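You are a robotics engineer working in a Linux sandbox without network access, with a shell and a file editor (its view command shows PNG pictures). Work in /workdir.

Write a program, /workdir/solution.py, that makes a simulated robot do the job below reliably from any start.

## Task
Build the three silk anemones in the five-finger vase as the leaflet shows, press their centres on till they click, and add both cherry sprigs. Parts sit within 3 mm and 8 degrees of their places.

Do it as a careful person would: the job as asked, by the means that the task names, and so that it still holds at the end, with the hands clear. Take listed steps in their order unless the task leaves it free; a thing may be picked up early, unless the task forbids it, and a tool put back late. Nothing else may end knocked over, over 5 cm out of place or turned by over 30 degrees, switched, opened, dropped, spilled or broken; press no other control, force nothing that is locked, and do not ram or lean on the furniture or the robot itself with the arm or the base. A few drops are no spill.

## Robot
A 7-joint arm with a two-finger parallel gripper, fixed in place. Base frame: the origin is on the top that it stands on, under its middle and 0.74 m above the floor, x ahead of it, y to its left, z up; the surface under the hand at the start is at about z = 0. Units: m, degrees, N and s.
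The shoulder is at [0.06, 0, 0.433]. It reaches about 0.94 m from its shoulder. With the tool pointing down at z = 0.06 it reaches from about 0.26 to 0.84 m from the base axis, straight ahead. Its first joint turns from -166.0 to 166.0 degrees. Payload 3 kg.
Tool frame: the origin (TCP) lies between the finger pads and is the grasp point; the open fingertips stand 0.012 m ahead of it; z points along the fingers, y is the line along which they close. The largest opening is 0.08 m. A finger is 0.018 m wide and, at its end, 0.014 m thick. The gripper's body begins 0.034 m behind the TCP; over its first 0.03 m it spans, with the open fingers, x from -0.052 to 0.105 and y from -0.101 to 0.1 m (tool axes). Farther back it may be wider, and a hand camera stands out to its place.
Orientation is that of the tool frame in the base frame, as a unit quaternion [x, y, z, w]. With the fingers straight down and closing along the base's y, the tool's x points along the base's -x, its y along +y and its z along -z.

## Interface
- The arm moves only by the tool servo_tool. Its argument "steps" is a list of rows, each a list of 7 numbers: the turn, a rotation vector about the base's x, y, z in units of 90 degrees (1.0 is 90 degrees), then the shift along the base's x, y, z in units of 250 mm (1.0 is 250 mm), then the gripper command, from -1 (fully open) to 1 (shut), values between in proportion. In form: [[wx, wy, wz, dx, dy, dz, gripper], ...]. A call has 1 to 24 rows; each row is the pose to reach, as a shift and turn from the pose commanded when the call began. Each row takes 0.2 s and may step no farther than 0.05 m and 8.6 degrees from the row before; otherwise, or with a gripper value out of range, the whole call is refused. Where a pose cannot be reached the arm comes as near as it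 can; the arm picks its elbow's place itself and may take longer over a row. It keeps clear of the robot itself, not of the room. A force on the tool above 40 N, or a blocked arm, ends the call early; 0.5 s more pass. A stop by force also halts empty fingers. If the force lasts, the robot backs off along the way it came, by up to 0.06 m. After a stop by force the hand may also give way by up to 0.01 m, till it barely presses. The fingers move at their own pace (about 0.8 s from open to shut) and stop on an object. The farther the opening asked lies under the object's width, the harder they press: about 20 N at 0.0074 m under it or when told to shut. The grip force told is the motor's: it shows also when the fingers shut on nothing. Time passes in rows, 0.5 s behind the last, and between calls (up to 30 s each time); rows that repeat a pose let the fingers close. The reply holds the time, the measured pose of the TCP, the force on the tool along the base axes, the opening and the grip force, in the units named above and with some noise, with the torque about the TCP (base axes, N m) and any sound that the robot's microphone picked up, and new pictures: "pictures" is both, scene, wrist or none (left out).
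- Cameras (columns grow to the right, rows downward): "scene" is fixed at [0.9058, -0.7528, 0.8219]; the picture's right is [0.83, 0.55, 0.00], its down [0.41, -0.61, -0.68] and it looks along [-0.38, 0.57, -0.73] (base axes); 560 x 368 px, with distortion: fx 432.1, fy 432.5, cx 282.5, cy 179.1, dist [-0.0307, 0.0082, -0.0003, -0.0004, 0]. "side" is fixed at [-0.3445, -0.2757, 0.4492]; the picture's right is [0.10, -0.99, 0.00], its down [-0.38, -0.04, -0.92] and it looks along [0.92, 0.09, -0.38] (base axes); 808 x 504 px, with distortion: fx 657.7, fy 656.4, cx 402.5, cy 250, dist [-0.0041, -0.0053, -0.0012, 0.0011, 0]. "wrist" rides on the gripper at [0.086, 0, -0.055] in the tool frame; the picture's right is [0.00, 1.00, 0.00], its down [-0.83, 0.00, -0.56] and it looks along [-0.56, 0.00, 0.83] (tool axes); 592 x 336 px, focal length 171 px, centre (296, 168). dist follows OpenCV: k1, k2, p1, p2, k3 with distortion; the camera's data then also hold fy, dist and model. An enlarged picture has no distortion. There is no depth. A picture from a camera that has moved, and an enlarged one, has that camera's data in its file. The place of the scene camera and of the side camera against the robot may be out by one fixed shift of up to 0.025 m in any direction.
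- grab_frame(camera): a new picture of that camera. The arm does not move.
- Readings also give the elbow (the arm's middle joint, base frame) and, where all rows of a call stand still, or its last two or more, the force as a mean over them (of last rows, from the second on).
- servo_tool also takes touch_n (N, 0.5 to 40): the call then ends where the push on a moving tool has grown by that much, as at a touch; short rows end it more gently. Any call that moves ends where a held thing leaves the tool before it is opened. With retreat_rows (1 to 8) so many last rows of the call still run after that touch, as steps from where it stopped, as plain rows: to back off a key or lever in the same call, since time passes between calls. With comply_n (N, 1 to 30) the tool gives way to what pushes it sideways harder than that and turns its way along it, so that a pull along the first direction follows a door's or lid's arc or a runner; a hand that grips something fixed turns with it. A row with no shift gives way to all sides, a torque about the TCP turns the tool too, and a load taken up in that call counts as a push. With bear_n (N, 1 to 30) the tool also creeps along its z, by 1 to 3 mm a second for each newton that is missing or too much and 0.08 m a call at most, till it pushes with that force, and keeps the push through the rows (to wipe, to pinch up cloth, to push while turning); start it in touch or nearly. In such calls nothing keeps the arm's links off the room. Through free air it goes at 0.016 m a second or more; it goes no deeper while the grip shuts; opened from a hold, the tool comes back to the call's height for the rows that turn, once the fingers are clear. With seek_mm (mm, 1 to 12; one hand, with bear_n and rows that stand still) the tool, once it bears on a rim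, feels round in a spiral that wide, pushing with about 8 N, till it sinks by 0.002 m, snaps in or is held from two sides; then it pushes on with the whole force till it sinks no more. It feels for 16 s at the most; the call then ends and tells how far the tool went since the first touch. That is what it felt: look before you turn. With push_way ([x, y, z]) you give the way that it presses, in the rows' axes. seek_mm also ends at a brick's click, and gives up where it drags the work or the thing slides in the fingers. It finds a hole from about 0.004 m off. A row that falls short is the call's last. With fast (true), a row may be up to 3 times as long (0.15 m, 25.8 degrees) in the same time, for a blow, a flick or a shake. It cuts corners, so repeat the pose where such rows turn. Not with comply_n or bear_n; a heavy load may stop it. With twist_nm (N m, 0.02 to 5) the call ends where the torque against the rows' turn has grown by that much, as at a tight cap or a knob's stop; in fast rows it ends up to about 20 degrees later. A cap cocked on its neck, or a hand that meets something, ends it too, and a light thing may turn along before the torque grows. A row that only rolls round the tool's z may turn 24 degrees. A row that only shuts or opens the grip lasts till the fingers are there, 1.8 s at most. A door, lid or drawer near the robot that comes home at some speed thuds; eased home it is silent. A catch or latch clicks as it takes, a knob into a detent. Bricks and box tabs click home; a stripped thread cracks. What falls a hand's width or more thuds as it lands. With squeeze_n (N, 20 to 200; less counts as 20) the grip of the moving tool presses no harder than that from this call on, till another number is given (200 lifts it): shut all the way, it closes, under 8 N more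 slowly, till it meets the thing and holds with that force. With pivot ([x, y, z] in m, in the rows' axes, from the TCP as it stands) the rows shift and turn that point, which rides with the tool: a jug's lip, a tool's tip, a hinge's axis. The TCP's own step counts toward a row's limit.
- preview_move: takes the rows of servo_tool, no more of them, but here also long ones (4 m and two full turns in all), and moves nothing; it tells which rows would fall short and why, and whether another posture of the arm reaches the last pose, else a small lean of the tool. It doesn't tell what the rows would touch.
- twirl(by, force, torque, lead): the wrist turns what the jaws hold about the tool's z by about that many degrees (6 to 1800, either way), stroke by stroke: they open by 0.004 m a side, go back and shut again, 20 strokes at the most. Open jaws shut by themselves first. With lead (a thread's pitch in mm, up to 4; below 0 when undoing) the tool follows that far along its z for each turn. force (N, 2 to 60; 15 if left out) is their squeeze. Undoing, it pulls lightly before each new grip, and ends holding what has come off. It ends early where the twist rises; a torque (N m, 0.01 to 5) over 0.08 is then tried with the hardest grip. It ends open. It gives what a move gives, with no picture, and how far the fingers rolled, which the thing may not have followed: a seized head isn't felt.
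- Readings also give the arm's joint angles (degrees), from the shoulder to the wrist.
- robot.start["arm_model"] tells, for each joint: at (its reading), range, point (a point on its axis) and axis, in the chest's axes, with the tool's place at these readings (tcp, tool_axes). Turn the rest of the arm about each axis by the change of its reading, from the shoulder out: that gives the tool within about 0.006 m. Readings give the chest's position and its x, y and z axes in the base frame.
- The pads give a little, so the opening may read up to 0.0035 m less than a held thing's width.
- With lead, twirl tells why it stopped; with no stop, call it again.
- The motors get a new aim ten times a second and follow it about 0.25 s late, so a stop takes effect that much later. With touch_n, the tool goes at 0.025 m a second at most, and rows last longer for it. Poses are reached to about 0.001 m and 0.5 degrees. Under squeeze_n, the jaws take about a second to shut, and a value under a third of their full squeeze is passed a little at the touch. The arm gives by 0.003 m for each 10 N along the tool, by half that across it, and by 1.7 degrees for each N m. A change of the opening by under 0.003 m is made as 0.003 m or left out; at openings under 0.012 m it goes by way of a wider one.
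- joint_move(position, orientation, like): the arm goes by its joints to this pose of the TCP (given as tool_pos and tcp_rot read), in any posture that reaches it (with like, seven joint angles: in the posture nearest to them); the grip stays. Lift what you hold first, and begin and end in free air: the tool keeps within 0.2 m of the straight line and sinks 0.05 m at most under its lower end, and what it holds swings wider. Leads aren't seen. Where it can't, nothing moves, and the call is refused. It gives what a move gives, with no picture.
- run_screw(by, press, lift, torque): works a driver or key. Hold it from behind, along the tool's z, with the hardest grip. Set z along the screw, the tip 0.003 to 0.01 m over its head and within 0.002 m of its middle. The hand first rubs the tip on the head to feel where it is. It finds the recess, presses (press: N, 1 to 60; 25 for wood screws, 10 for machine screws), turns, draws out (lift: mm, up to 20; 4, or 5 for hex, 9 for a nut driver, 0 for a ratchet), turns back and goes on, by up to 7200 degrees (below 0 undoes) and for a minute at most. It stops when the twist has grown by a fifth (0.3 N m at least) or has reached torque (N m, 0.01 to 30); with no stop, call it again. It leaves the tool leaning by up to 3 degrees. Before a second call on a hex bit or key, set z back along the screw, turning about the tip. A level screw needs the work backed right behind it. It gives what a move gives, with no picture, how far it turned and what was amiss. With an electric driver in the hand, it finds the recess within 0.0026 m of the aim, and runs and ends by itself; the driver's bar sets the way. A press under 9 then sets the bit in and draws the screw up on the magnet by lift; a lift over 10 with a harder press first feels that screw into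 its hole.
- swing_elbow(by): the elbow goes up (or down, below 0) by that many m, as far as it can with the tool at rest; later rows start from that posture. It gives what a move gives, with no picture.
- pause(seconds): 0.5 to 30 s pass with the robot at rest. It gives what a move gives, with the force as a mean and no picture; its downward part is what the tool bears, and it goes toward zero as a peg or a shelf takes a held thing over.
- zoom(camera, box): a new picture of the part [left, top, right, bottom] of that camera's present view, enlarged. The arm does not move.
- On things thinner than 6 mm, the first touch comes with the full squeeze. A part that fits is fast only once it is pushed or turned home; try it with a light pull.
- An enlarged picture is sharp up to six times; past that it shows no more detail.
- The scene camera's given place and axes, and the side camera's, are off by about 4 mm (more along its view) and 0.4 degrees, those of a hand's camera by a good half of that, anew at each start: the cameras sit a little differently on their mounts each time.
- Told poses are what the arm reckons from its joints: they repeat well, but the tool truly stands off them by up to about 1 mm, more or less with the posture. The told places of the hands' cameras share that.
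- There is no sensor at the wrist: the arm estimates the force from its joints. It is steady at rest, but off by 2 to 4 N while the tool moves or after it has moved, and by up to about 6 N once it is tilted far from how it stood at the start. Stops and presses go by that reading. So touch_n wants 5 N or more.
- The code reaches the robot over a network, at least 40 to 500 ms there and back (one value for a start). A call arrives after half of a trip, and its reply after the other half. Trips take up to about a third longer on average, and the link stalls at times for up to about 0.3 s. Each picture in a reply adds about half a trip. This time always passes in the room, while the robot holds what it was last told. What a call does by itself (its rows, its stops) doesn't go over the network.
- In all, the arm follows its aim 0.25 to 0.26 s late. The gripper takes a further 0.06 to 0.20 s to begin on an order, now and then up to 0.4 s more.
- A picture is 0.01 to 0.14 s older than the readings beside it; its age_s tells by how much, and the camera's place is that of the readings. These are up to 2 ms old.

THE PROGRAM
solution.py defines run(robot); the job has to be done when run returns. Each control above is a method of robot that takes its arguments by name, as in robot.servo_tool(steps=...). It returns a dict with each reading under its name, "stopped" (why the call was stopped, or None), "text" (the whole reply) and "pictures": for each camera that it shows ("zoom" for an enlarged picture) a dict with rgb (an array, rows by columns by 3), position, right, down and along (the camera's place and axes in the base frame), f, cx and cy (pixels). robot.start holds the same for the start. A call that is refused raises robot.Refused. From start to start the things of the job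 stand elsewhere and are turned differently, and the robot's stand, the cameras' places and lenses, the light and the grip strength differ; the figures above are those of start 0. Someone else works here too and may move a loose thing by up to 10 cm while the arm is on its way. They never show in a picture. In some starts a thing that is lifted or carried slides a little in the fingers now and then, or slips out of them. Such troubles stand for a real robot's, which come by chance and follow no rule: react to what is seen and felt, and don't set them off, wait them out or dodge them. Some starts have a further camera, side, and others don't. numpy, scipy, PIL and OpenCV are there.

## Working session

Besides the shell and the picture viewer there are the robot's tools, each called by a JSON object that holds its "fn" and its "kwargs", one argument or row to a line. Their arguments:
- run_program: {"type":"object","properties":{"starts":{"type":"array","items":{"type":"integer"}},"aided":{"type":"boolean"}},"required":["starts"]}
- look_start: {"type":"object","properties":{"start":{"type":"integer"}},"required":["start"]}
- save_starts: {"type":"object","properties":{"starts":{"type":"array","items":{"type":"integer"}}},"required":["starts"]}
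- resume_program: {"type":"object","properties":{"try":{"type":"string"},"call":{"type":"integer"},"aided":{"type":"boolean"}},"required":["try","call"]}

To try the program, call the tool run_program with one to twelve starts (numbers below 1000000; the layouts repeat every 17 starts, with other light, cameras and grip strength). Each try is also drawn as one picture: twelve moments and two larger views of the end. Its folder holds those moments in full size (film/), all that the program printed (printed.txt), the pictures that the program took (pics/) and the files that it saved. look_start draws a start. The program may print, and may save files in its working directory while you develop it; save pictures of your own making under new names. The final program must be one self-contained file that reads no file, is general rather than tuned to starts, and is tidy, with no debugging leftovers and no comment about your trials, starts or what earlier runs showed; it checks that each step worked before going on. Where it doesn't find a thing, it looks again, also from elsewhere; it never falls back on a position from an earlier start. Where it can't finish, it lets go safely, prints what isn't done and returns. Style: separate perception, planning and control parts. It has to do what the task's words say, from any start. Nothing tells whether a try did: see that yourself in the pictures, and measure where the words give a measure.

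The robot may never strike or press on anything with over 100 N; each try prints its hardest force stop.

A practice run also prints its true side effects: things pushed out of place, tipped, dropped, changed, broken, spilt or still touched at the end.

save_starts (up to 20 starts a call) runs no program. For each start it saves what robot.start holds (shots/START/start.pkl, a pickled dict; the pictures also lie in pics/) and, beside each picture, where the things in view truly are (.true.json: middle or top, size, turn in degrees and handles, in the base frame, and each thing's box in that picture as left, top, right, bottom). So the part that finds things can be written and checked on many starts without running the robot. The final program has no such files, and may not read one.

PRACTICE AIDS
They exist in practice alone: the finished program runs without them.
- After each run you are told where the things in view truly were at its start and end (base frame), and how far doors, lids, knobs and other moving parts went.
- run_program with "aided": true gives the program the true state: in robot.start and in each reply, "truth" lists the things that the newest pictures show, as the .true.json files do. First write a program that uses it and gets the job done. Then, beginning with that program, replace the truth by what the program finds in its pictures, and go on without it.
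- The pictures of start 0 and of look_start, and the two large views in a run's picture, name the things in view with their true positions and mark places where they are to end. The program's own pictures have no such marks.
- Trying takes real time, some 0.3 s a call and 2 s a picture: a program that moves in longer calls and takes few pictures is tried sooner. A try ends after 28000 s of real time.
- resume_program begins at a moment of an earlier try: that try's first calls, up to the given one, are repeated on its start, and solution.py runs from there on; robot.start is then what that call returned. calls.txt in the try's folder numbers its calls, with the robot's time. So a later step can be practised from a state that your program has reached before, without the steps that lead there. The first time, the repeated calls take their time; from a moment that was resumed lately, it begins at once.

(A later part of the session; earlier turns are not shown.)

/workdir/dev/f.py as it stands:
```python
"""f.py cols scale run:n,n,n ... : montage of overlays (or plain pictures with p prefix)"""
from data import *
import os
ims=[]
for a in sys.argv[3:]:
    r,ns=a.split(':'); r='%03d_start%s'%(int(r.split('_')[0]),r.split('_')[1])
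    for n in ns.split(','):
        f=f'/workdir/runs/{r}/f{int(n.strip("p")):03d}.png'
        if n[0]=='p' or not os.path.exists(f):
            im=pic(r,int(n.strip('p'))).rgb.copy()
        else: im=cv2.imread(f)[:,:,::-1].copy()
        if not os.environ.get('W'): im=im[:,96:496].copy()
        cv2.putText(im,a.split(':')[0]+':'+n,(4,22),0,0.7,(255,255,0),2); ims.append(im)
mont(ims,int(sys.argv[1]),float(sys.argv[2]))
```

{"fn": "run_program", "kwargs": {
  "starts": [213,214,215,216],
  "aided": true
}}

```text
start 213: the program ran to its end; ended at 2318 s after 1795 calls; force stops 0; side effects: none; picture: runs/083_start213/film.png
truly, at the start (base frame, m): five-finger vase middle [0.439, -0.241, 0.04], turned -9.0 degrees; short flower stem middle [0.092, -0.161, 0.065], turned -1.0 degrees; calyx middle [0.285, -0.36, 0.005], turned 35.0 degrees; large petal ring middle [0.672, -0.285, 0.009], turned 131.0 degrees; small petal ring middle [0.796, -0.104, 0.008], turned 151.0 degrees; long flower stem middle [0.224, -0.163, 0.083], turned -1.0 degrees; calyx middle [0.284, -0.303, 0.005], turned 5.0 degrees; large petal ring middle [0.79, -0.262, 0.009], turned -111.0 degrees; small petal ring middle [0.576, -0.402, 0.008], turned -72.0 degrees; short flower stem middle [0.136, -0.161, 0.065], turned -1.0 degrees; calyx middle [0.339, -0.116, 0.005], turned 26.0 degrees; large petal ring middle [0.393, -0.367, 0.009], turned -87.0 degrees; small petal ring middle [0.423, -0.075, 0.008], turned -43.0 degrees; cherry blossom sprig middle [0.268, -0.164, 0.063], turned -1.0 degrees; cherry blossom sprig middle [0.18, -0.162, 0.063], turned -1.0 degrees; flower centre middle [0.233, -0.03, 0.01], turned -40.0 degrees
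truly, at the end (base frame, m): five-finger vase middle [0.508, -0.26, 0.04], turned -8.0 degrees; short flower stem middle [0.599, -0.273, 0.106], turned 28.0 degrees; calyx middle [0.611, -0.274, 0.142], turned 72.0 degrees; large petal ring middle [0.628, -0.166, 0.009], turned 51.0 degrees; small petal ring middle [0.628, -0.17, 0.012], turned 116.0 degrees; long flower stem middle [0.508, -0.26, 0.126], turned 8.0 degrees; calyx middle [0.405, -0.246, 0.142], turned -1.0 degrees; large petal ring middle [0.508, -0.26, 0.196], turned -82.0 degrees; small petal ring middle [0.508, -0.26, 0.199], turned -11.0 degrees; short flower stem middle [0.416, -0.248, 0.106], turned -7.0 degrees; calyx middle [0.508, -0.26, 0.182], turned -24.0 degrees; large petal ring middle [0.4, -0.246, 0.155], turned -1.0 degrees; small petal ring middle [0.397, -0.246, 0.161], turned -8.0 degrees; cherry blossom sprig middle [0.268, -0.165, 0.063], turned -1.0 degrees; cherry blossom sprig middle [0.18, -0.163, 0.063], turned -1.0 degrees; flower centre middle [0.623, -0.172, 0.017], turned -32.0 degrees
Not done: the red small ring for tube 1: it isn't to be seen.
Not done: the centre for tube 1: the part under it is lacking.
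Not done: the centre for tube 5: the vase isn't where it was.

start 214: the program ran to its end; ended at 3120 s after 1609 calls; force stops 0; side effects: fl white inner on the floor; picture: runs/083_start214/film.png
truly, at the start (base frame, m): five-finger vase middle [0.484, -0.325, 0.04], turned -4.0 degrees; short flower stem middle [0.076, -0.246, 0.065], turned 12.0 degrees; calyx middle [0.338, -0.371, 0.005], turned -2.0 degrees; large petal ring middle [0.658, -0.273, 0.009], turned -142.0 degrees; small petal ring middle [0.677, -0.129, 0.008], turned -82.0 degrees; long flower stem middle [0.205, -0.219, 0.083], turned 12.0 degrees; calyx middle [0.036, -0.309, 0.005], turned 66.0 degrees; large petal ring middle [0.782, -0.306, 0.009], turned 91.0 degrees; small petal ring middle [0.872, -0.162, 0.008], turned 174.0 degrees; short flower stem middle [0.119, -0.237, 0.065], turned 12.0 degrees; calyx middle [0.239, -0.344, 0.005], turned 27.0 degrees; large petal ring middle [0.539, -0.142, 0.009], turned 56.0 degrees; small petal ring middle [0.695, -0.375, 0.008], turned 29.0 degrees; cherry blossom sprig middle [0.248, -0.21, 0.063], turned 12.0 degrees; cherry blossom sprig middle [0.162, -0.228, 0.063], turned 12.0 degrees; flower centre middle [0.444, -0.248, 0.01], turned -46.0 degrees
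truly, at the end (base frame, m): five-finger vase middle [0.484, -0.325, 0.04], turned -4.0 degrees; short flower stem middle [0.392, -0.318, 0.106], turned -35.0 degrees; calyx middle [0.484, -0.325, 0.182], turned 59.0 degrees; large petal ring middle [0.389, -0.063, 0.009], turned -24.0 degrees; small petal ring middle [0.392, -0.062, 0.012], turned 91.0 degrees; long flower stem middle [0.484, -0.325, 0.126], turned 15.0 degrees; calyx middle [0.38, -0.318, 0.142], turned 125.0 degrees; large petal ring middle [0.484, -0.325, 0.196], turned 101.0 degrees; small petal ring middle [0.387, -0.87, -0.732], turned 152.0 degrees; short flower stem middle [0.577, -0.332, 0.106], turned -35.0 degrees; calyx middle [0.588, -0.333, 0.142], turned 73.0 degrees; large petal ring middle [0.377, -0.317, 0.155], turned 46.0 degrees; small petal ring middle [0.373, -0.317, 0.161], turned 15.0 degrees; cherry blossom sprig middle [0.248, -0.21, 0.063], turned 12.0 degrees; cherry blossom sprig middle [0.162, -0.228, 0.063], turned 12.0 degrees; flower centre middle [0.549, -0.179, 0.01], turned 120.0 degrees
Not done: the red small ring for tube 1: it isn't to be seen.
Not done: the white small ring for tube 3: it isn't to be seen.
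Not done: the centre for tube 1: the part under it is lacking.
Not done: the centre for tube 5: the vase isn't where it was.
Not done: the centre for tube 3: the part under it is lacking.

start 215: the program ran to its end; ended at 1292 s after 849 calls; force stops 1, the hardest at 40 N; side effects: none; picture: runs/083_start215/film.png
truly, at the start (base frame, m): five-finger vase middle [0.374, -0.292, 0.04], turned 168.0 degrees; short flower stem middle [0.153, -0.191, 0.065], turned 0.0 degrees; calyx middle [0.095, -0.279, 0.005], turned -75.0 degrees; large petal ring middle [0.753, -0.262, 0.009], turned 31.0 degrees; small petal ring middle [0.776, -0.405, 0.008], turned -158.0 degrees; long flower stem middle [0.285, -0.192, 0.083], turned 0.0 degrees; calyx middle [0.205, -0.257, 0.005], turned -62.0 degrees; large petal ring middle [0.641, -0.284, 0.009], turned 137.0 degrees; small petal ring middle [0.514, -0.404, 0.008], turned 149.0 degrees; short flower stem middle [0.197, -0.192, 0.065], turned 0.0 degrees; calyx middle [0.169, -0.386, 0.005], turned -54.0 degrees; large petal ring middle [0.52, -0.098, 0.009], turned 62.0 degrees; small petal ring middle [0.624, -0.191, 0.008], turned -138.0 degrees; cherry blossom sprig middle [0.329, -0.192, 0.063], turned 0.0 degrees; cherry blossom sprig middle [0.241, -0.192, 0.063], turned 0.0 degrees; flower centre middle [0.149, -0.269, 0.01], turned 140.0 degrees
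truly, at the end (base frame, m): five-finger vase middle [0.374, -0.292, 0.04], turned 168.0 degrees; short flower stem middle [0.284, -0.273, 0.106], turned -2.0 degrees; calyx middle [0.273, -0.27, 0.142], turned -122.0 degrees; large petal ring middle [0.479, -0.315, 0.156], turned 17.0 degrees; small petal ring middle [0.48, -0.315, 0.158], turned 154.0 degrees; long flower stem middle [0.374, -0.292, 0.126], turned -1.0 degrees; calyx middle [0.374, -0.293, 0.182], turned -29.0 degrees; large petal ring middle [0.374, -0.293, 0.196], turned 87.0 degrees; small petal ring middle [0.542, -0.166, 0.027], turned 70.0 degrees; short flower stem middle [0.464, -0.312, 0.106], turned -37.0 degrees; calyx middle [0.475, -0.314, 0.142], turned -39.0 degrees; large petal ring middle [0.547, -0.172, 0.009], turned -22.0 degrees; small petal ring middle [0.537, -0.166, 0.017], turned -50.0 degrees; cherry blossom sprig middle [0.329, -0.192, 0.063], turned 0.0 degrees; cherry blossom sprig middle [0.241, -0.192, 0.063], turned 0.0 degrees; flower centre middle [0.149, -0.269, 0.01], turned 140.0 degrees
Not done: the blue small ring for tube 5: it isn't to be seen.
Not done: the white small ring for tube 3: it isn't to be seen.
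Not done: the centre for tube 5: the part under it is lacking.
Not done: the centre for tube 3: the part under it is lacking.

start 216: the program ran to its end; ended at 2617 s after 1962 calls; force stops 0; side effects: none; picture: runs/083_start216/film.png
truly, at the start (base frame, m): five-finger vase middle [0.394, -0.004, 0.04], turned -79.0 degrees; short flower stem middle [0.066, -0.169, 0.065], turned -6.0 degrees; calyx middle [0.233, -0.265, 0.005], turned 31.0 degrees; large petal ring middle [0.76, -0.308, 0.009], turned -168.0 degrees; small petal ring middle [0.532, -0.364, 0.008], turned -27.0 degrees; long flower stem middle [0.197, -0.183, 0.083], turned -6.0 degrees; calyx middle [0.3, -0.049, 0.005], turned 120.0 degrees; large petal ring middle [0.605, -0.223, 0.009], turned -90.0 degrees; small petal ring middle [0.859, -0.165, 0.008], turned 72.0 degrees; short flower stem middle [0.11, -0.174, 0.065], turned -6.0 degrees; calyx middle [0.428, -0.216, 0.005], turned 77.0 degrees; large petal ring middle [0.702, -0.198, 0.009], turned 120.0 degrees; small petal ring middle [0.607, -0.298, 0.008], turned -11.0 degrees; cherry blossom sprig middle [0.241, -0.187, 0.063], turned -6.0 degrees; cherry blossom sprig middle [0.153, -0.178, 0.063], turned -6.0 degrees; flower centre middle [0.343, -0.338, 0.01], turned -145.0 degrees
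truly, at the end (base frame, m): five-finger vase middle [0.394, -0.004, 0.04], turned -79.0 degrees; short flower stem middle [0.411, -0.095, 0.106], turned 98.0 degrees; calyx middle [0.414, -0.106, 0.142], turned 51.0 degrees; large petal ring middle [0.415, -0.112, 0.157], turned -170.0 degrees; small petal ring middle [0.419, -0.123, 0.164], turned -13.0 degrees; long flower stem middle [0.394, -0.004, 0.126], turned 35.0 degrees; calyx middle [0.394, -0.004, 0.182], turned 179.0 degrees; large petal ring middle [0.394, -0.004, 0.196], turned -110.0 degrees; small petal ring middle [0.394, -0.004, 0.199], turned -105.0 degrees; short flower stem middle [0.376, 0.087, 0.106], turned 12.0 degrees; calyx middle [0.374, 0.098, 0.142], turned 123.0 degrees; large petal ring middle [0.373, 0.102, 0.155], turned -161.0 degrees; small petal ring middle [0.373, 0.105, 0.161], turned -131.0 degrees; cherry blossom sprig middle [0.241, -0.187, 0.063], turned -6.0 degrees; cherry blossom sprig middle [0.153, -0.178, 0.063], turned -6.0 degrees; flower centre middle [0.372, 0.121, 0.163], turned -33.0 degrees
Not done: the red small ring for tube 1: it isn't to be seen.
Not done: the centre for tube 1: the part under it is lacking.
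Not done: the centre for tube 5: no way to put the centre in place.
```

```bash
cd /workdir; for s in 213 214 215 216; do echo "== $s"; grep -E "INJECT|PERCHED|GAVE|pick ->|sits_home<look|!! (pick|place|bring|shift|release|insert)|set_down" runs/083_start$s/log.txt | awk '/INJECT/{f=1} f' | cut -c1-150 | head -22; done
```

```text
== 213
[396] !! INJECT 0 small ring 0.49 [ -3.79   0.72 -16.63]
[402] !! PERCHED small ring (array([10.78, -0.96,  5.79]), array([ 0.62, -0.12,  0.78]))
[413] pick -> w 44.8 held [-11.02  -0.04  18.7 ] [ 0.5  -0.   -0.87]
[418] !! bring Trouble no way to put the red small ring in place
[418] set_down !! red small ring
[500] !! GAVE UP it isn't to be seen
[513] pick -> w 44.3 held [-4.26  0.2  19.58] [ 0.18  0.   -0.98]
[525] !! INJECT 4 small ring 0.49 [  2.34  -1.15 -17.45]
[531] !! PERCHED small ring None
[531]   fit sits_home<look_in_vase [130, 131] sup 0.87 vis 0.63 [ 0.26  0.02 -0.25] [-0.87 -0.1   0.  ] [0.82 0.92]
[544] pick -> w 44.3 held [-6.79 -0.28 19.78] [ 0.34  0.   -0.94]
[554] !! INJECT 2 small ring 0.24 [ -8.96   7.77 -17.08]
[560] !! PERCHED small ring (array([ 14.64, -12.17,   8.22]), array([ 0.02, -0.06,  1.  ]))
[570] pick -> w 44.3 held [-7.45 -0.23 19.65] [ 0.34  0.   -0.94]
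[593] pick -> w 15.1 held [-3.52 -0.29 22.5 ] [ 0.17  0.   -0.99]
[606] !! INJECT 4 centre 0.2 [  4.73   0.13 -15.9 ]
[612] !! PERCHED centre None
[612]   fit sits_home<look_in_vase [149, 150] sup 0.08 vis 1.13 [-2.25  1.04  4.65] [0.04 0.1  0.  ] [0.04 0.11]
[625] pick -> w 15.1 held [-11.75   0.29  21.05] [ 0.5   0.   -0.87]
[639] !! insert false
[650] !! insert false
[672] !! insert false
== 214
[435] !! INJECT 0 small ring 0.14 [ -4.72   0.37 -16.98]
[441] !! PERCHED small ring (array([11.38,  0.3 ,  6.81]), array([ 0.58, -0.04,  0.81]))
[453] pick -> w 44.9 held [ 0.08 -0.23 18.16] [-0. -0. -1.]
[453] set_down !! red small ring
[534] !! GAVE UP it isn't to be seen
[548] pick -> w 43.9 held [-3.33 -0.17 20.18] [ 0.17 -0.   -0.99]
[571] !! INJECT 4 small ring 0.4 [  1.14  -1.33 -18.45]
[578] !! PERCHED small ring None
[578]   fit sits_home<look_in_vase [131, 132] sup 0.96 vis 0.68 [ 0.82  0.23 -0.78] [-1.25 -0.39  0.  ] [0.95 0.97]
[588] pick -> w 44.1 held [-14.2    0.13  16.74] [ 0.64 -0.   -0.77]
[606] !! INJECT 2 small ring 0.12 [-17.48  19.15 -18.56]
[612] !! PERCHED small ring None
[612]   fit sits_home<look_in_vase [137, 138] sup 0.70 vis 0.68 [ 0.14  0.8  -4.87] [-0.02 -0.53  0.  ] [0.72 0.68]
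[742] !! GAVE UP it isn't to be seen
[752] pick -> w 15.3 held [-4.09 -0.04 22.57] [ 0.17  0.   -0.99]
[763] !! INJECT 4 centre 0.32 [  4.92   0.38 -16.59]
[769] !! PERCHED centre None
[769]   fit sits_home<look_in_vase [191, 192] sup 0.06 vis 1.10 [-2.1   2.86  3.92] [-0.71 -1.81  0.  ] [0.06 0.07]
[779] pick -> w 15.3 held [ 4.23  0.15 22.15] [-0.18 -0.   -0.98]
[799] !! insert false
[807] !! place VaseMoved the vase isn't where it was
[881] !! insert false
== 215
[373] !! INJECT 0 small ring 0.48 [  4.51  -4.34 -20.4 ]
[379] !! PERCHED small ring (array([-2.02,  4.62, 11.49]), array([0.18, 0.07, 0.98]))
[391] pick -> w 44.5 held [ 0.42  0.11 19.47] [-0.  0. -1.]
[391] set_down !! red small ring
[422] pick -> w 43.2 held [ 0.01 -0.06 18.98] [-0. -0. -1.]
[451] pick -> w 44.5 held [-3.32  0.22 20.07] [ 0.17 -0.   -0.98]
[469] !! INJECT 4 small ring 0.2 [  1.23   2.07 -17.51]
[475] !! PERCHED small ring (array([-7.64, -3.09,  8.33]), array([-0.54, -0.11,  0.83]))
[487] pick -> w 44.9 held [ 0.23  0.02 18.84] [-0.  0. -1.]
[487] set_down !! blue small ring
[569] !! GAVE UP it isn't to be seen
[580] pick -> w 44.5 held [-7.23 -0.09 19.97] [ 0.34  0.   -0.94]
[593] !! INJECT 2 small ring 0.07 [ -9.25  10.74 -17.42]
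[599] !! PERCHED small ring (array([22.06,  4.9 ,  8.86]), array([-0.33, -0.01,  0.95]))
[608] pick -> w 44.2 held [-3.16  0.68 20.36] [ 0.17 -0.   -0.98]
[610] !! bring Trouble no way to put the white small ring in place
[610] set_down !! white small ring
[648] !! pick Missing the white small ring isn't where it should be
[803] !! GAVE UP it isn't to be seen
[818] pick -> w 15.3 held [-0.67 -0.24 21.3 ] [-0.  0. -1.]
== 216
[379] !! INJECT 0 small ring 0.44 [ -1.31   4.47 -16.59]
[385] !! PERCHED small ring None
[385]   fit sits_home<look_in_vase [81, 82] sup 0.25 vis 0.69 [-2.91  0.34 -3.89] [-0.23 -0.77  0.  ] [0.25 0.25]
[442] !! GAVE UP it isn't to be seen
[452] pick -> w 42.6 held [ 0.22  0.3  19.14] [-0.  0. -1.]
[472] !! INJECT 4 small ring 0.23 [  0.11  -4.62 -16.4 ]
[478] !! PERCHED small ring (array([-0.62, 11.33,  6.21]), array([-0.06,  0.57,  0.82]))
[490] pick -> w 42.2 held [-7.81  0.27 19.61] [ 0.34  0.   -0.94]
[490] set_down !! blue small ring
[524] !! pick Missing the blue small ring isn't where it should be
[541] pick -> w 44.5 held [ 0.07  0.   18.96] [-0. -0. -1.]
[585] pick -> w 44.5 held [-7.38 -0.3  19.91] [ 0.35 -0.   -0.94]
[604] !! INJECT 2 small ring 0.22 [-12.68  -0.25 -17.03]
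[610] !! PERCHED small ring (array([16.11, -0.87, 10.12]), array([ 0.05, -0.03,  1.  ]))
[619] pick -> w 44.5 held [-0.06 -0.25 19.21] [-0.  0. -1.]
[619] set_down !! white small ring
[656] pick -> w 44.5 held [-3.62  0.43 20.07] [ 0.18  0.   -0.98]
[688] pick -> w 15.5 held [ 0.21  0.24 21.08] [-0.  0. -1.]
[707] !! INJECT 4 centre 0.58 [  0.63  -4.28 -16.73]
[713] !! PERCHED centre None
[713]   fit sits_home<look_in_vase [158, 159] sup 0.10 vis 1.20 [-1.29  0.31  9.42] [-0.02 -0.65  0.  ] [0.01 0.18]
[728] pick -> w 15.2 held [-0.31 -0.31 21.58] [-0. -0. -1.]
```

```bash
cd /workdir; nums(){ awk -v a=$2 -v b=$3 -F'[][]' '$2>=a && $2<=b' runs/083_start$1/log.txt | grep -E "^\[[0-9]+\]   fit" | sed -E 's/.*<[a-z_<>]+ \[([0-9, ]+)\] sup.*/\1/' | tr ',' '\n' | tr -d ' ' | sort -nu | sed 's/^/p/' | paste -sd,; }; A="83_213:$(nums 213 397 418) 83_214:$(nums 214 436 453) 83_215:$(nums 215 470 487) 83_215:$(nums 215 594 610) 83_216:$(nums 216 380 385) 83_213:p149,p150 83_214:p191,p192 83_216:p158,p159"; echo $A; cd dev; python3 f.py 6 0.55 $A
```

```text
83_213:p91,p92,p93,p94,p95 83_214:p93,p94,p95,p96 83_215:p100,p101,p102,p103 83_215:p138,p139,p140,p141,p142 83_216:p81,p82 83_213:p149,p150 83_214:p191,p192 83_216:p158,p159
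```

View /workdir/dev/m.png

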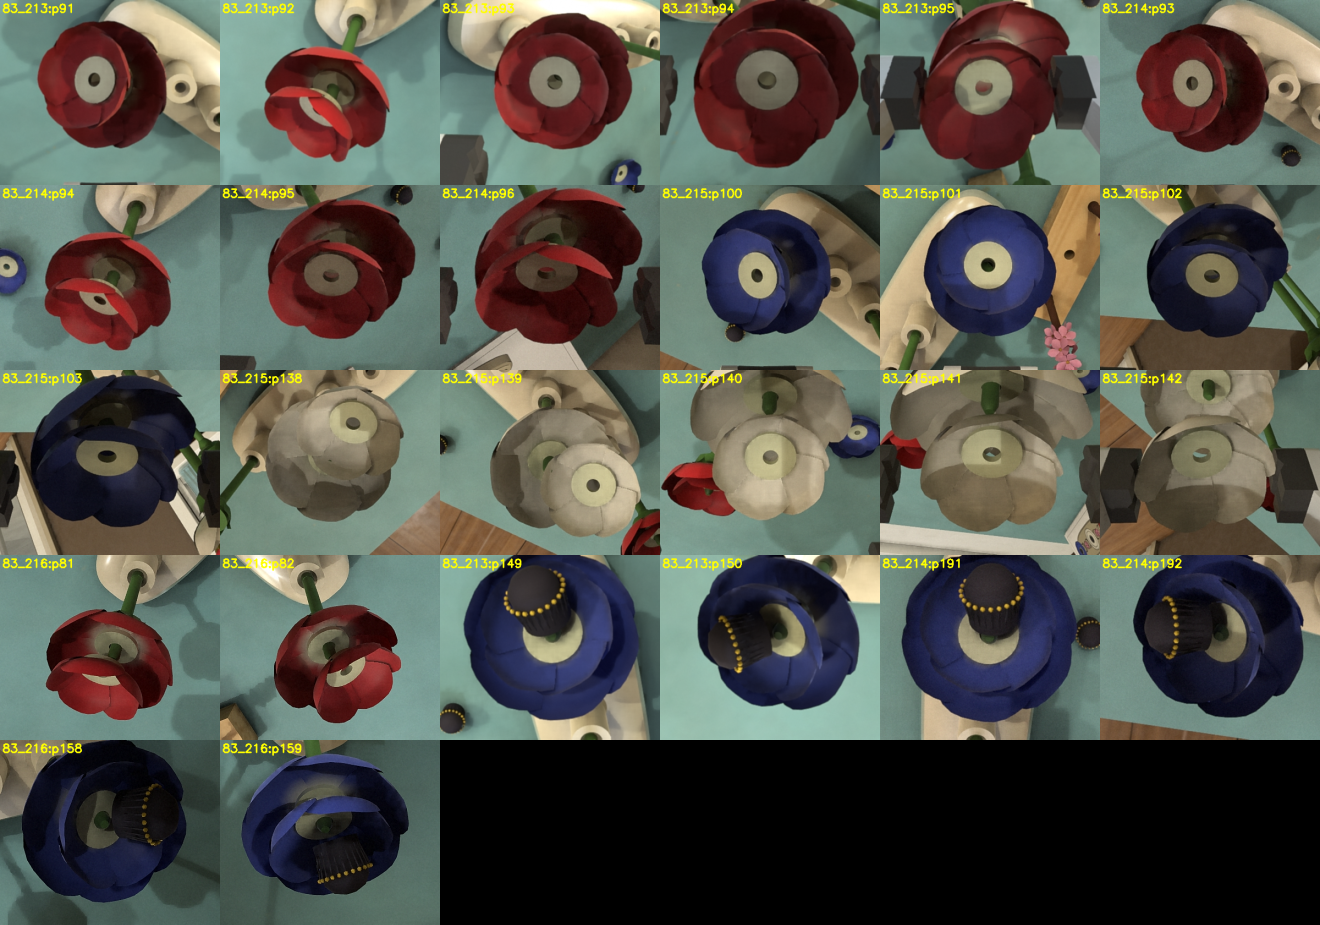

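```bash
cd /workdir; sl(){ echo "== $1"; awk -v a=$2 -v b=$3 -F'[][]' '$2>=a && $2<=b' runs/083_start$1/log.txt | grep -v -E "fit_freely|fit_from|fit_perched" | cut -c1-190 | head -$4; }; sl 213 402 445 16; sl 214 441 480 12; sl 215 475 520 12;  sl 215 599 650 22
```

```text
== 213
[402] !! PERCHED small ring (array([10.78, -0.96,  5.79]), array([ 0.62, -0.12,  0.78]))
[402] pick red small ring [ 620.82 -275.24  157.59] pitch -30 cost 1.26 q [ -15.   50.   -0.   77.  -31.   85. -104.]
[405]   fit fit_part<fit_at [93] sup 0.92 vis 1.00 [-1.31 -0.47  0.11] [ 0.   0.  -4.2]
[408]   fit fit_part<fit_at [94] sup 0.93 vis 1.00 [0.39 0.23 0.12] [ 0.    0.   -0.06]
[413] pick -> w 44.8 held [-11.02  -0.04  18.7 ] [ 0.5  -0.   -0.87]
[418]   fit fit_part<fit_held [95] sup 0.62 vis 1.00 [-2.51 -0.95 -1.73] [ 2.06 -3.82  0.  ]
[418] !! slid 9.7 w 44.0 held [-10.18  -2.01  13.39] [ 0.47  0.13 -0.87]
[418] !! bring Trouble no way to put the red small ring in place
[418] set_down !! red small ring
[426]    ~ stopped in row 3: TOUCH F [ 0.1 -1.9  0.7]
[431] find !! red small ring [ 0.63 -0.15  0.03]
[436] examine [ 628.3  -159.37    0.  ]
[442] FALLEN small ring None
[442] look_again !!
== 214
[441] !! PERCHED small ring (array([11.38,  0.3 ,  6.81]), array([ 0.58, -0.04,  0.81]))
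[441] pick red small ring [ 598.81 -332.82  158.24] pitch -0 cost 1.06 q [ -26.   58.   -0.   59.  -13.   97. -104.]
[444]   fit fit_part<fit_at [95] sup 0.91 vis 1.00 [-0.43  0.13  0.05] [ 0.    0.   -0.24]
[447]   fit fit_part<fit_at [96] sup 0.84 vis 0.85 [-0.16  0.45  0.11] [0.  0.  0.3]
[453] pick -> w 44.9 held [ 0.08 -0.23 18.16] [-0. -0. -1.]
[453] set_down !! red small ring
[463]    ~ stopped in row 3: TOUCH F [-0.1 -2.1  2. ]
[468] find !! red small ring [ 0.58 -0.18  0.02]
[473] examine [ 583.16 -176.71    0.  ]
[478] FALLEN small ring None
[478] look_again !!
== 215
[475] !! PERCHED small ring (array([-7.64, -3.09,  8.33]), array([-0.54, -0.11,  0.83]))
[475] pick blue small ring [ 265.94 -271.64  159.81] pitch -0 cost 3.63 q [-68.  -7.   4. 166.  73.  35. -80.]
[478]   fit fit_part<fit_at [102] sup 0.96 vis 1.00 [0.72 0.27 0.08] [ 0.    0.   -1.44]
[481]   fit fit_part<fit_at [103] sup 0.94 vis 0.86 [-0.32 -0.03  0.09] [0.   0.   1.51]
[487] pick -> w 44.9 held [ 0.23  0.02 18.84] [-0.  0. -1.]
[487] set_down !! blue small ring
[499]    ~ stopped in row 3: TOUCH F [0.5 0.1 2.2]
[504] find !! blue small ring [ 0.53 -0.17  0.02]
[509] examine [ 537.57 -178.96    0.  ]
[515] FALLEN small ring None
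[515] look_again !!
== 215
[599] !! PERCHED small ring (array([22.06,  4.9 ,  8.86]), array([-0.33, -0.01,  0.95]))
[599] pick white small ring [ 398.95 -287.39  200.04] pitch -10 cost 2.35 q [-48.  -3.   7. 154.  15.  22. -64.]
[602]   fit fit_part<fit_at [140] sup 0.76 vis 0.99 [-0.22 -0.2   0.01] [0. 0. 0.]
[605]   fit fit_part<fit_at [141] sup 0.81 vis 0.98 [-0.12  0.26  0.01] [0. 0. 0.]
[608] pick -> w 44.2 held [-3.16  0.68 20.36] [ 0.17 -0.   -0.98]
[610]   fit fit_part<fit_held [142] sup 0.44 vis 1.00 [ 0.53 -1.38 -0.67] [ 3.33 -1.15  0.  ]
[610] !! slid 10.9 w 44.2 held [ 0.8  -2.24 16.5 ] [ 0.15  0.15 -0.98]
[610] !! bring Trouble no way to put the white small ring in place
[610] set_down !! white small ring
[621]    ~ stopped in row 3: TOUCH F [-1.2 -0.1  1.3]
[626] find !! white small ring [ 0.53 -0.17  0.03]
[630] examine [ 536.99 -169.26    0.  ]
[635] FALLEN small ring (array([ 533.33, -166.83,   21.07]), array([ 0.29, -0.14,  0.95]))
[635] find -> True
[635] pick white small ring [ 531.02 -165.7    13.5 ] pitch -10 cost 0.05 q [-16.  41.  -2. 114.  -8.  45. -72.]
[638]   fit fit_part<fit_at [147] sup 0.81 vis 1.00 [-0.59  0.    0.04] [0. 0. 0.]
[641]   fit fit_part<fit_at [148] sup 0.30 vis 1.00 [1.55 4.29 0.03] [0. 0. 0.]
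[646]    ~ stopped in row 1: the force on the tool passed its limit at 40 N (the readings are from after the stop); the commanded pose is now the measured one F [ 0.3 -0.2  1. ]
[648] !! pick Missing the white small ring isn't where it should be
[648] find !! white small ring [ 0.53 -0.17  0.02]
```

```bash
cd /workdir; ls dev/src; wc -l dev/src/*.py; cat dev/inj.py; cat dev/dbg.py | head -80
```

```text
00_head.py
10_geometry.py
15_things.py
20_pictures.py
22_survey.py
24_fit.py
26_parts.py
30_kinematics.py
34_plans.py
40_control.py
42_mover.py
46_lookout.py
50_task.py
    14 dev/src/00_head.py
   113 dev/src/10_geometry.py
   189 dev/src/15_things.py
   131 dev/src/20_pictures.py
   230 dev/src/22_survey.py
   255 dev/src/24_fit.py
   389 dev/src/26_parts.py
   482 dev/src/30_kinematics.py
   292 dev/src/34_plans.py
   155 dev/src/40_control.py
    78 dev/src/42_mover.py
   234 dev/src/46_lookout.py
   368 dev/src/50_task.py
  2930 total

_ins = Job.insert
_DONE, _RND = set(), np.random.default_rng()
def _insert(self, tube, entry, depth, wary):
    arm, mover, kind = self.arm, self.mover, self.mover.part.kind
    if (kind is SMALL_RING or kind is CENTRE and tube != 0) and (tube, kind) not in _DONE:
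        _DONE.add((tube, kind))
        level = pose_holding(mover.held, entry, arm.pose.R)
        above = level.shifted(entry.axis * ((arm.pose.p - level.p) @ entry.axis))
        share = _RND.uniform(0, 0.6)
        arm.line(arm.aim.shifted((above.p - arm.aim.p) * share - entry.axis * 0.008))
        _log('!! INJECT', tube, kind.name, round(share, 2), (level.p - arm.aim.p) * 1e3)
        arm.grip(open_width(kind)); arm.slipped = True; mover.check_hold()
    return _ins(self, tube, entry, depth, wary)
Job.insert = _insert
STEPS[:] = STEPS[:-2]


# ---------------- development hooks ----------------
import pickle as _pk, time as _t, traceback as _tb, re as _re, sys as _sys
np.set_printoptions(precision=2, suppress=True, linewidth=200)
_N = {'pic': 0, 'call': -1, 'job': None}
_LOG = open('log.txt', 'w')
def _log(*a): print(f"[{_N['call']}]", *a, file=_LOG, flush=True)
_zoom0 = Arm._zoom
def _zoom1(self, *a):
    p = _zoom0(self, *a); _N['pic'] += 1; _N['call'] += 1; p.n = _N['pic']
    d = dict(p.data); d['rgb'] = cv2.imencode('.png', np.asarray(d['rgb']))[1]
    _pk.dump((d, p.tool.p, p.tool.R, p.opening, p.error, p.cast), open(f"p{p.n:03d}.pkl", 'wb'))
    return p
Arm._zoom = _zoom1
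_read0 = Arm._read
def _read1(self, r):
    _read0(self, r); _N['call'] += 1; _N['truth'] = r.get('truth') or _N.get('truth')
    t = r['text']
    t = _re.sub('the force on the tool changed by as much.*', 'TOUCH', t)
    rest = [l for l in t.split('\n') if not _re.match(r'(stops so far|joints allow|mean force|clock|tool_pos|tcp_rot|contact_force|moment|grip_width|gripper_force|joint angles|elbow|chest)', l) and l.strip()]
    if rest and _N['call'] > 0: _log('   ~', ' | '.join(rest)[:260], 'F', self.force)
Arm._read = _read1
_run0 = Fit.run
def _run1(self, radius):
    _run0(self, radius)
    who = _sys._getframe(1).f_code.co_name + '<' + _sys._getframe(2).f_code.co_name
    x = self.x * self.spread
    _log('  fit', who, [getattr(p, 'n', 0) for p in self.pictures], 'sup %.2f vis %.2f' % (self.support, self.visible), x[:3] * 1e3, np.degrees(x[3:6]), *([np.round(self.supports, 2)] if len(self.pictures) > 1 else []), *((x[6:9] * 1e3, np.degrees(x[9:])) if self.spread[6:].any() else ()))
    for p in self.pictures:
        im = p.rgb.copy()
        for e in self._edges(p):
            for u, v in p.project(e.points): cv2.circle(im, (int(u), int(v)), 0, (255, 0, 255) if e.rough else (255, 255, 0), -1)
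        cv2.putText(im, f"{getattr(p, 'n', 0)} {who} {self.support:.2f}", (4, 328), 0, 0.5, (255, 255, 0), 1)
        cv2.imwrite(f"f{getattr(p, 'n', 0):03d}.png", im[:, :, ::-1])
    return self
Fit.run = _run1
def _wrap(name, before=None, after=None):
    cls = next((c for c in (Job, Lookout, Mover) if hasattr(c, name)), None)
    f = getattr(cls, name)
    def g(self, *a, **k):
        if before: _log(name, before(self, *a, **k))
        try: r = f(self, *a, **k)
        except Trouble as e:
            if not getattr(e, 'seen', 0): _log('!!', name, type(e).__name__, e); e.seen = 1
            raise
        out = after and after(self, r)
        if out: _log(*((out,) if out.startswith('!!') else (name, '->', out)))
        return r
    setattr(cls, name, g)
def _state(self, step):
    _pk.dump(_dump(self), open(f"state{_N['call']:04d}.pkl", 'wb'))
    return f"{step.tube} {step.kind.name} {step.colour} cpu {_t.process_time():.0f}"
def _dump(j):
    s = j.scene
    P = lambda p: (p.kind.name, p.colour, p.spot.foot, p.spot.axis, p.sunk)
    return dict(table=vars(s.table), **{k: getattr(s, k) and (getattr(s, k).middle, getattr(s, k).yaw) for k in ('vase', 'rack', 'leaflet')},
                loose=[P(p) for p in s.loose], stacks=[[P(p) for p in st] for st in s.stacks], err=j.arm.camera_error, q=j.arm.q, cast=j.arm.cast)
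_wrap('do_step', _state, lambda j, r: r and f"!! GAVE UP {r}")
_loose = lambda j, r: '; '.join(f"{p} {(p.spot.foot[:2]*1e3).round()}" + ('' if p.spot.axis[2] > 0.9 else f" ax {p.spot.axis.round(1)}") for p in j.scene.loose)
_wrap('survey', None, lambda j, r: _loose(j, r) + f" vase {j.scene.vase}")
_wrap('pick', lambda j, p, plan, *a: f"{p} {p.spot.foot*1e3} pitch {pitch_of(p.spot.in_tool(plan.work)):.0f} cost {plan.cost:.2f} q {np.degrees(plan.q).round()}", lambda j, r: j.mover.held and f"w {j.arm.opening*1e3:.1f} held {j.mover.held.foot*1e3} {j.mover.held.axis}")
_wrap('measure_held', None, lambda j, r: '!! held not seen' if r is None else ('!! slid ' if r > 0.004 else '') + f"{r*1e3:.1f} w {j.arm.opening*1e3:.1f} held {j.mover.held.foot*1e3} {j.mover.held.axis}")
_wrap('set_down', lambda j: f"!! {j.mover.part}")
for _n in ('place', 'press', 'travel', 'take', 'check_hold', 'bring', 'shift', 'overview'): _wrap(_n)
for _n in ('measure_entry', 'still_holds', 'sees_home', 'insert', 'release', 'locate_vase', 'reach'): _wrap(_n, None, lambda j, r, n=_n: not r and f"!! {n} false")
_wrap('find', lambda j, k, c, near=None: f"!! {c} {k.name} {near}", lambda j, r: f"{r}"); _wrap('look_again', lambda j, **k: '!!', _loose)
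_wrap('examine', lambda j, k, c, place: place * 1e3)
_runjob = run
class _Proxy:
    def __init__(s, r): s.r = r
    def __getattr__(s, n):
        f = getattr(s.r, n)
        if n in ('start', 'Refused'): return f
        def g(**k):
            try: out = f(**k)
            except s.r.Refused as e:
                _log('REFUSED', n, str(e)[:60], np.round(k.get('like', 0))); raise
            if n in ('grab_frame', 'preview_move'): _N['call'] += 1
            if n == 'servo_tool' and _N.get('last'):
```

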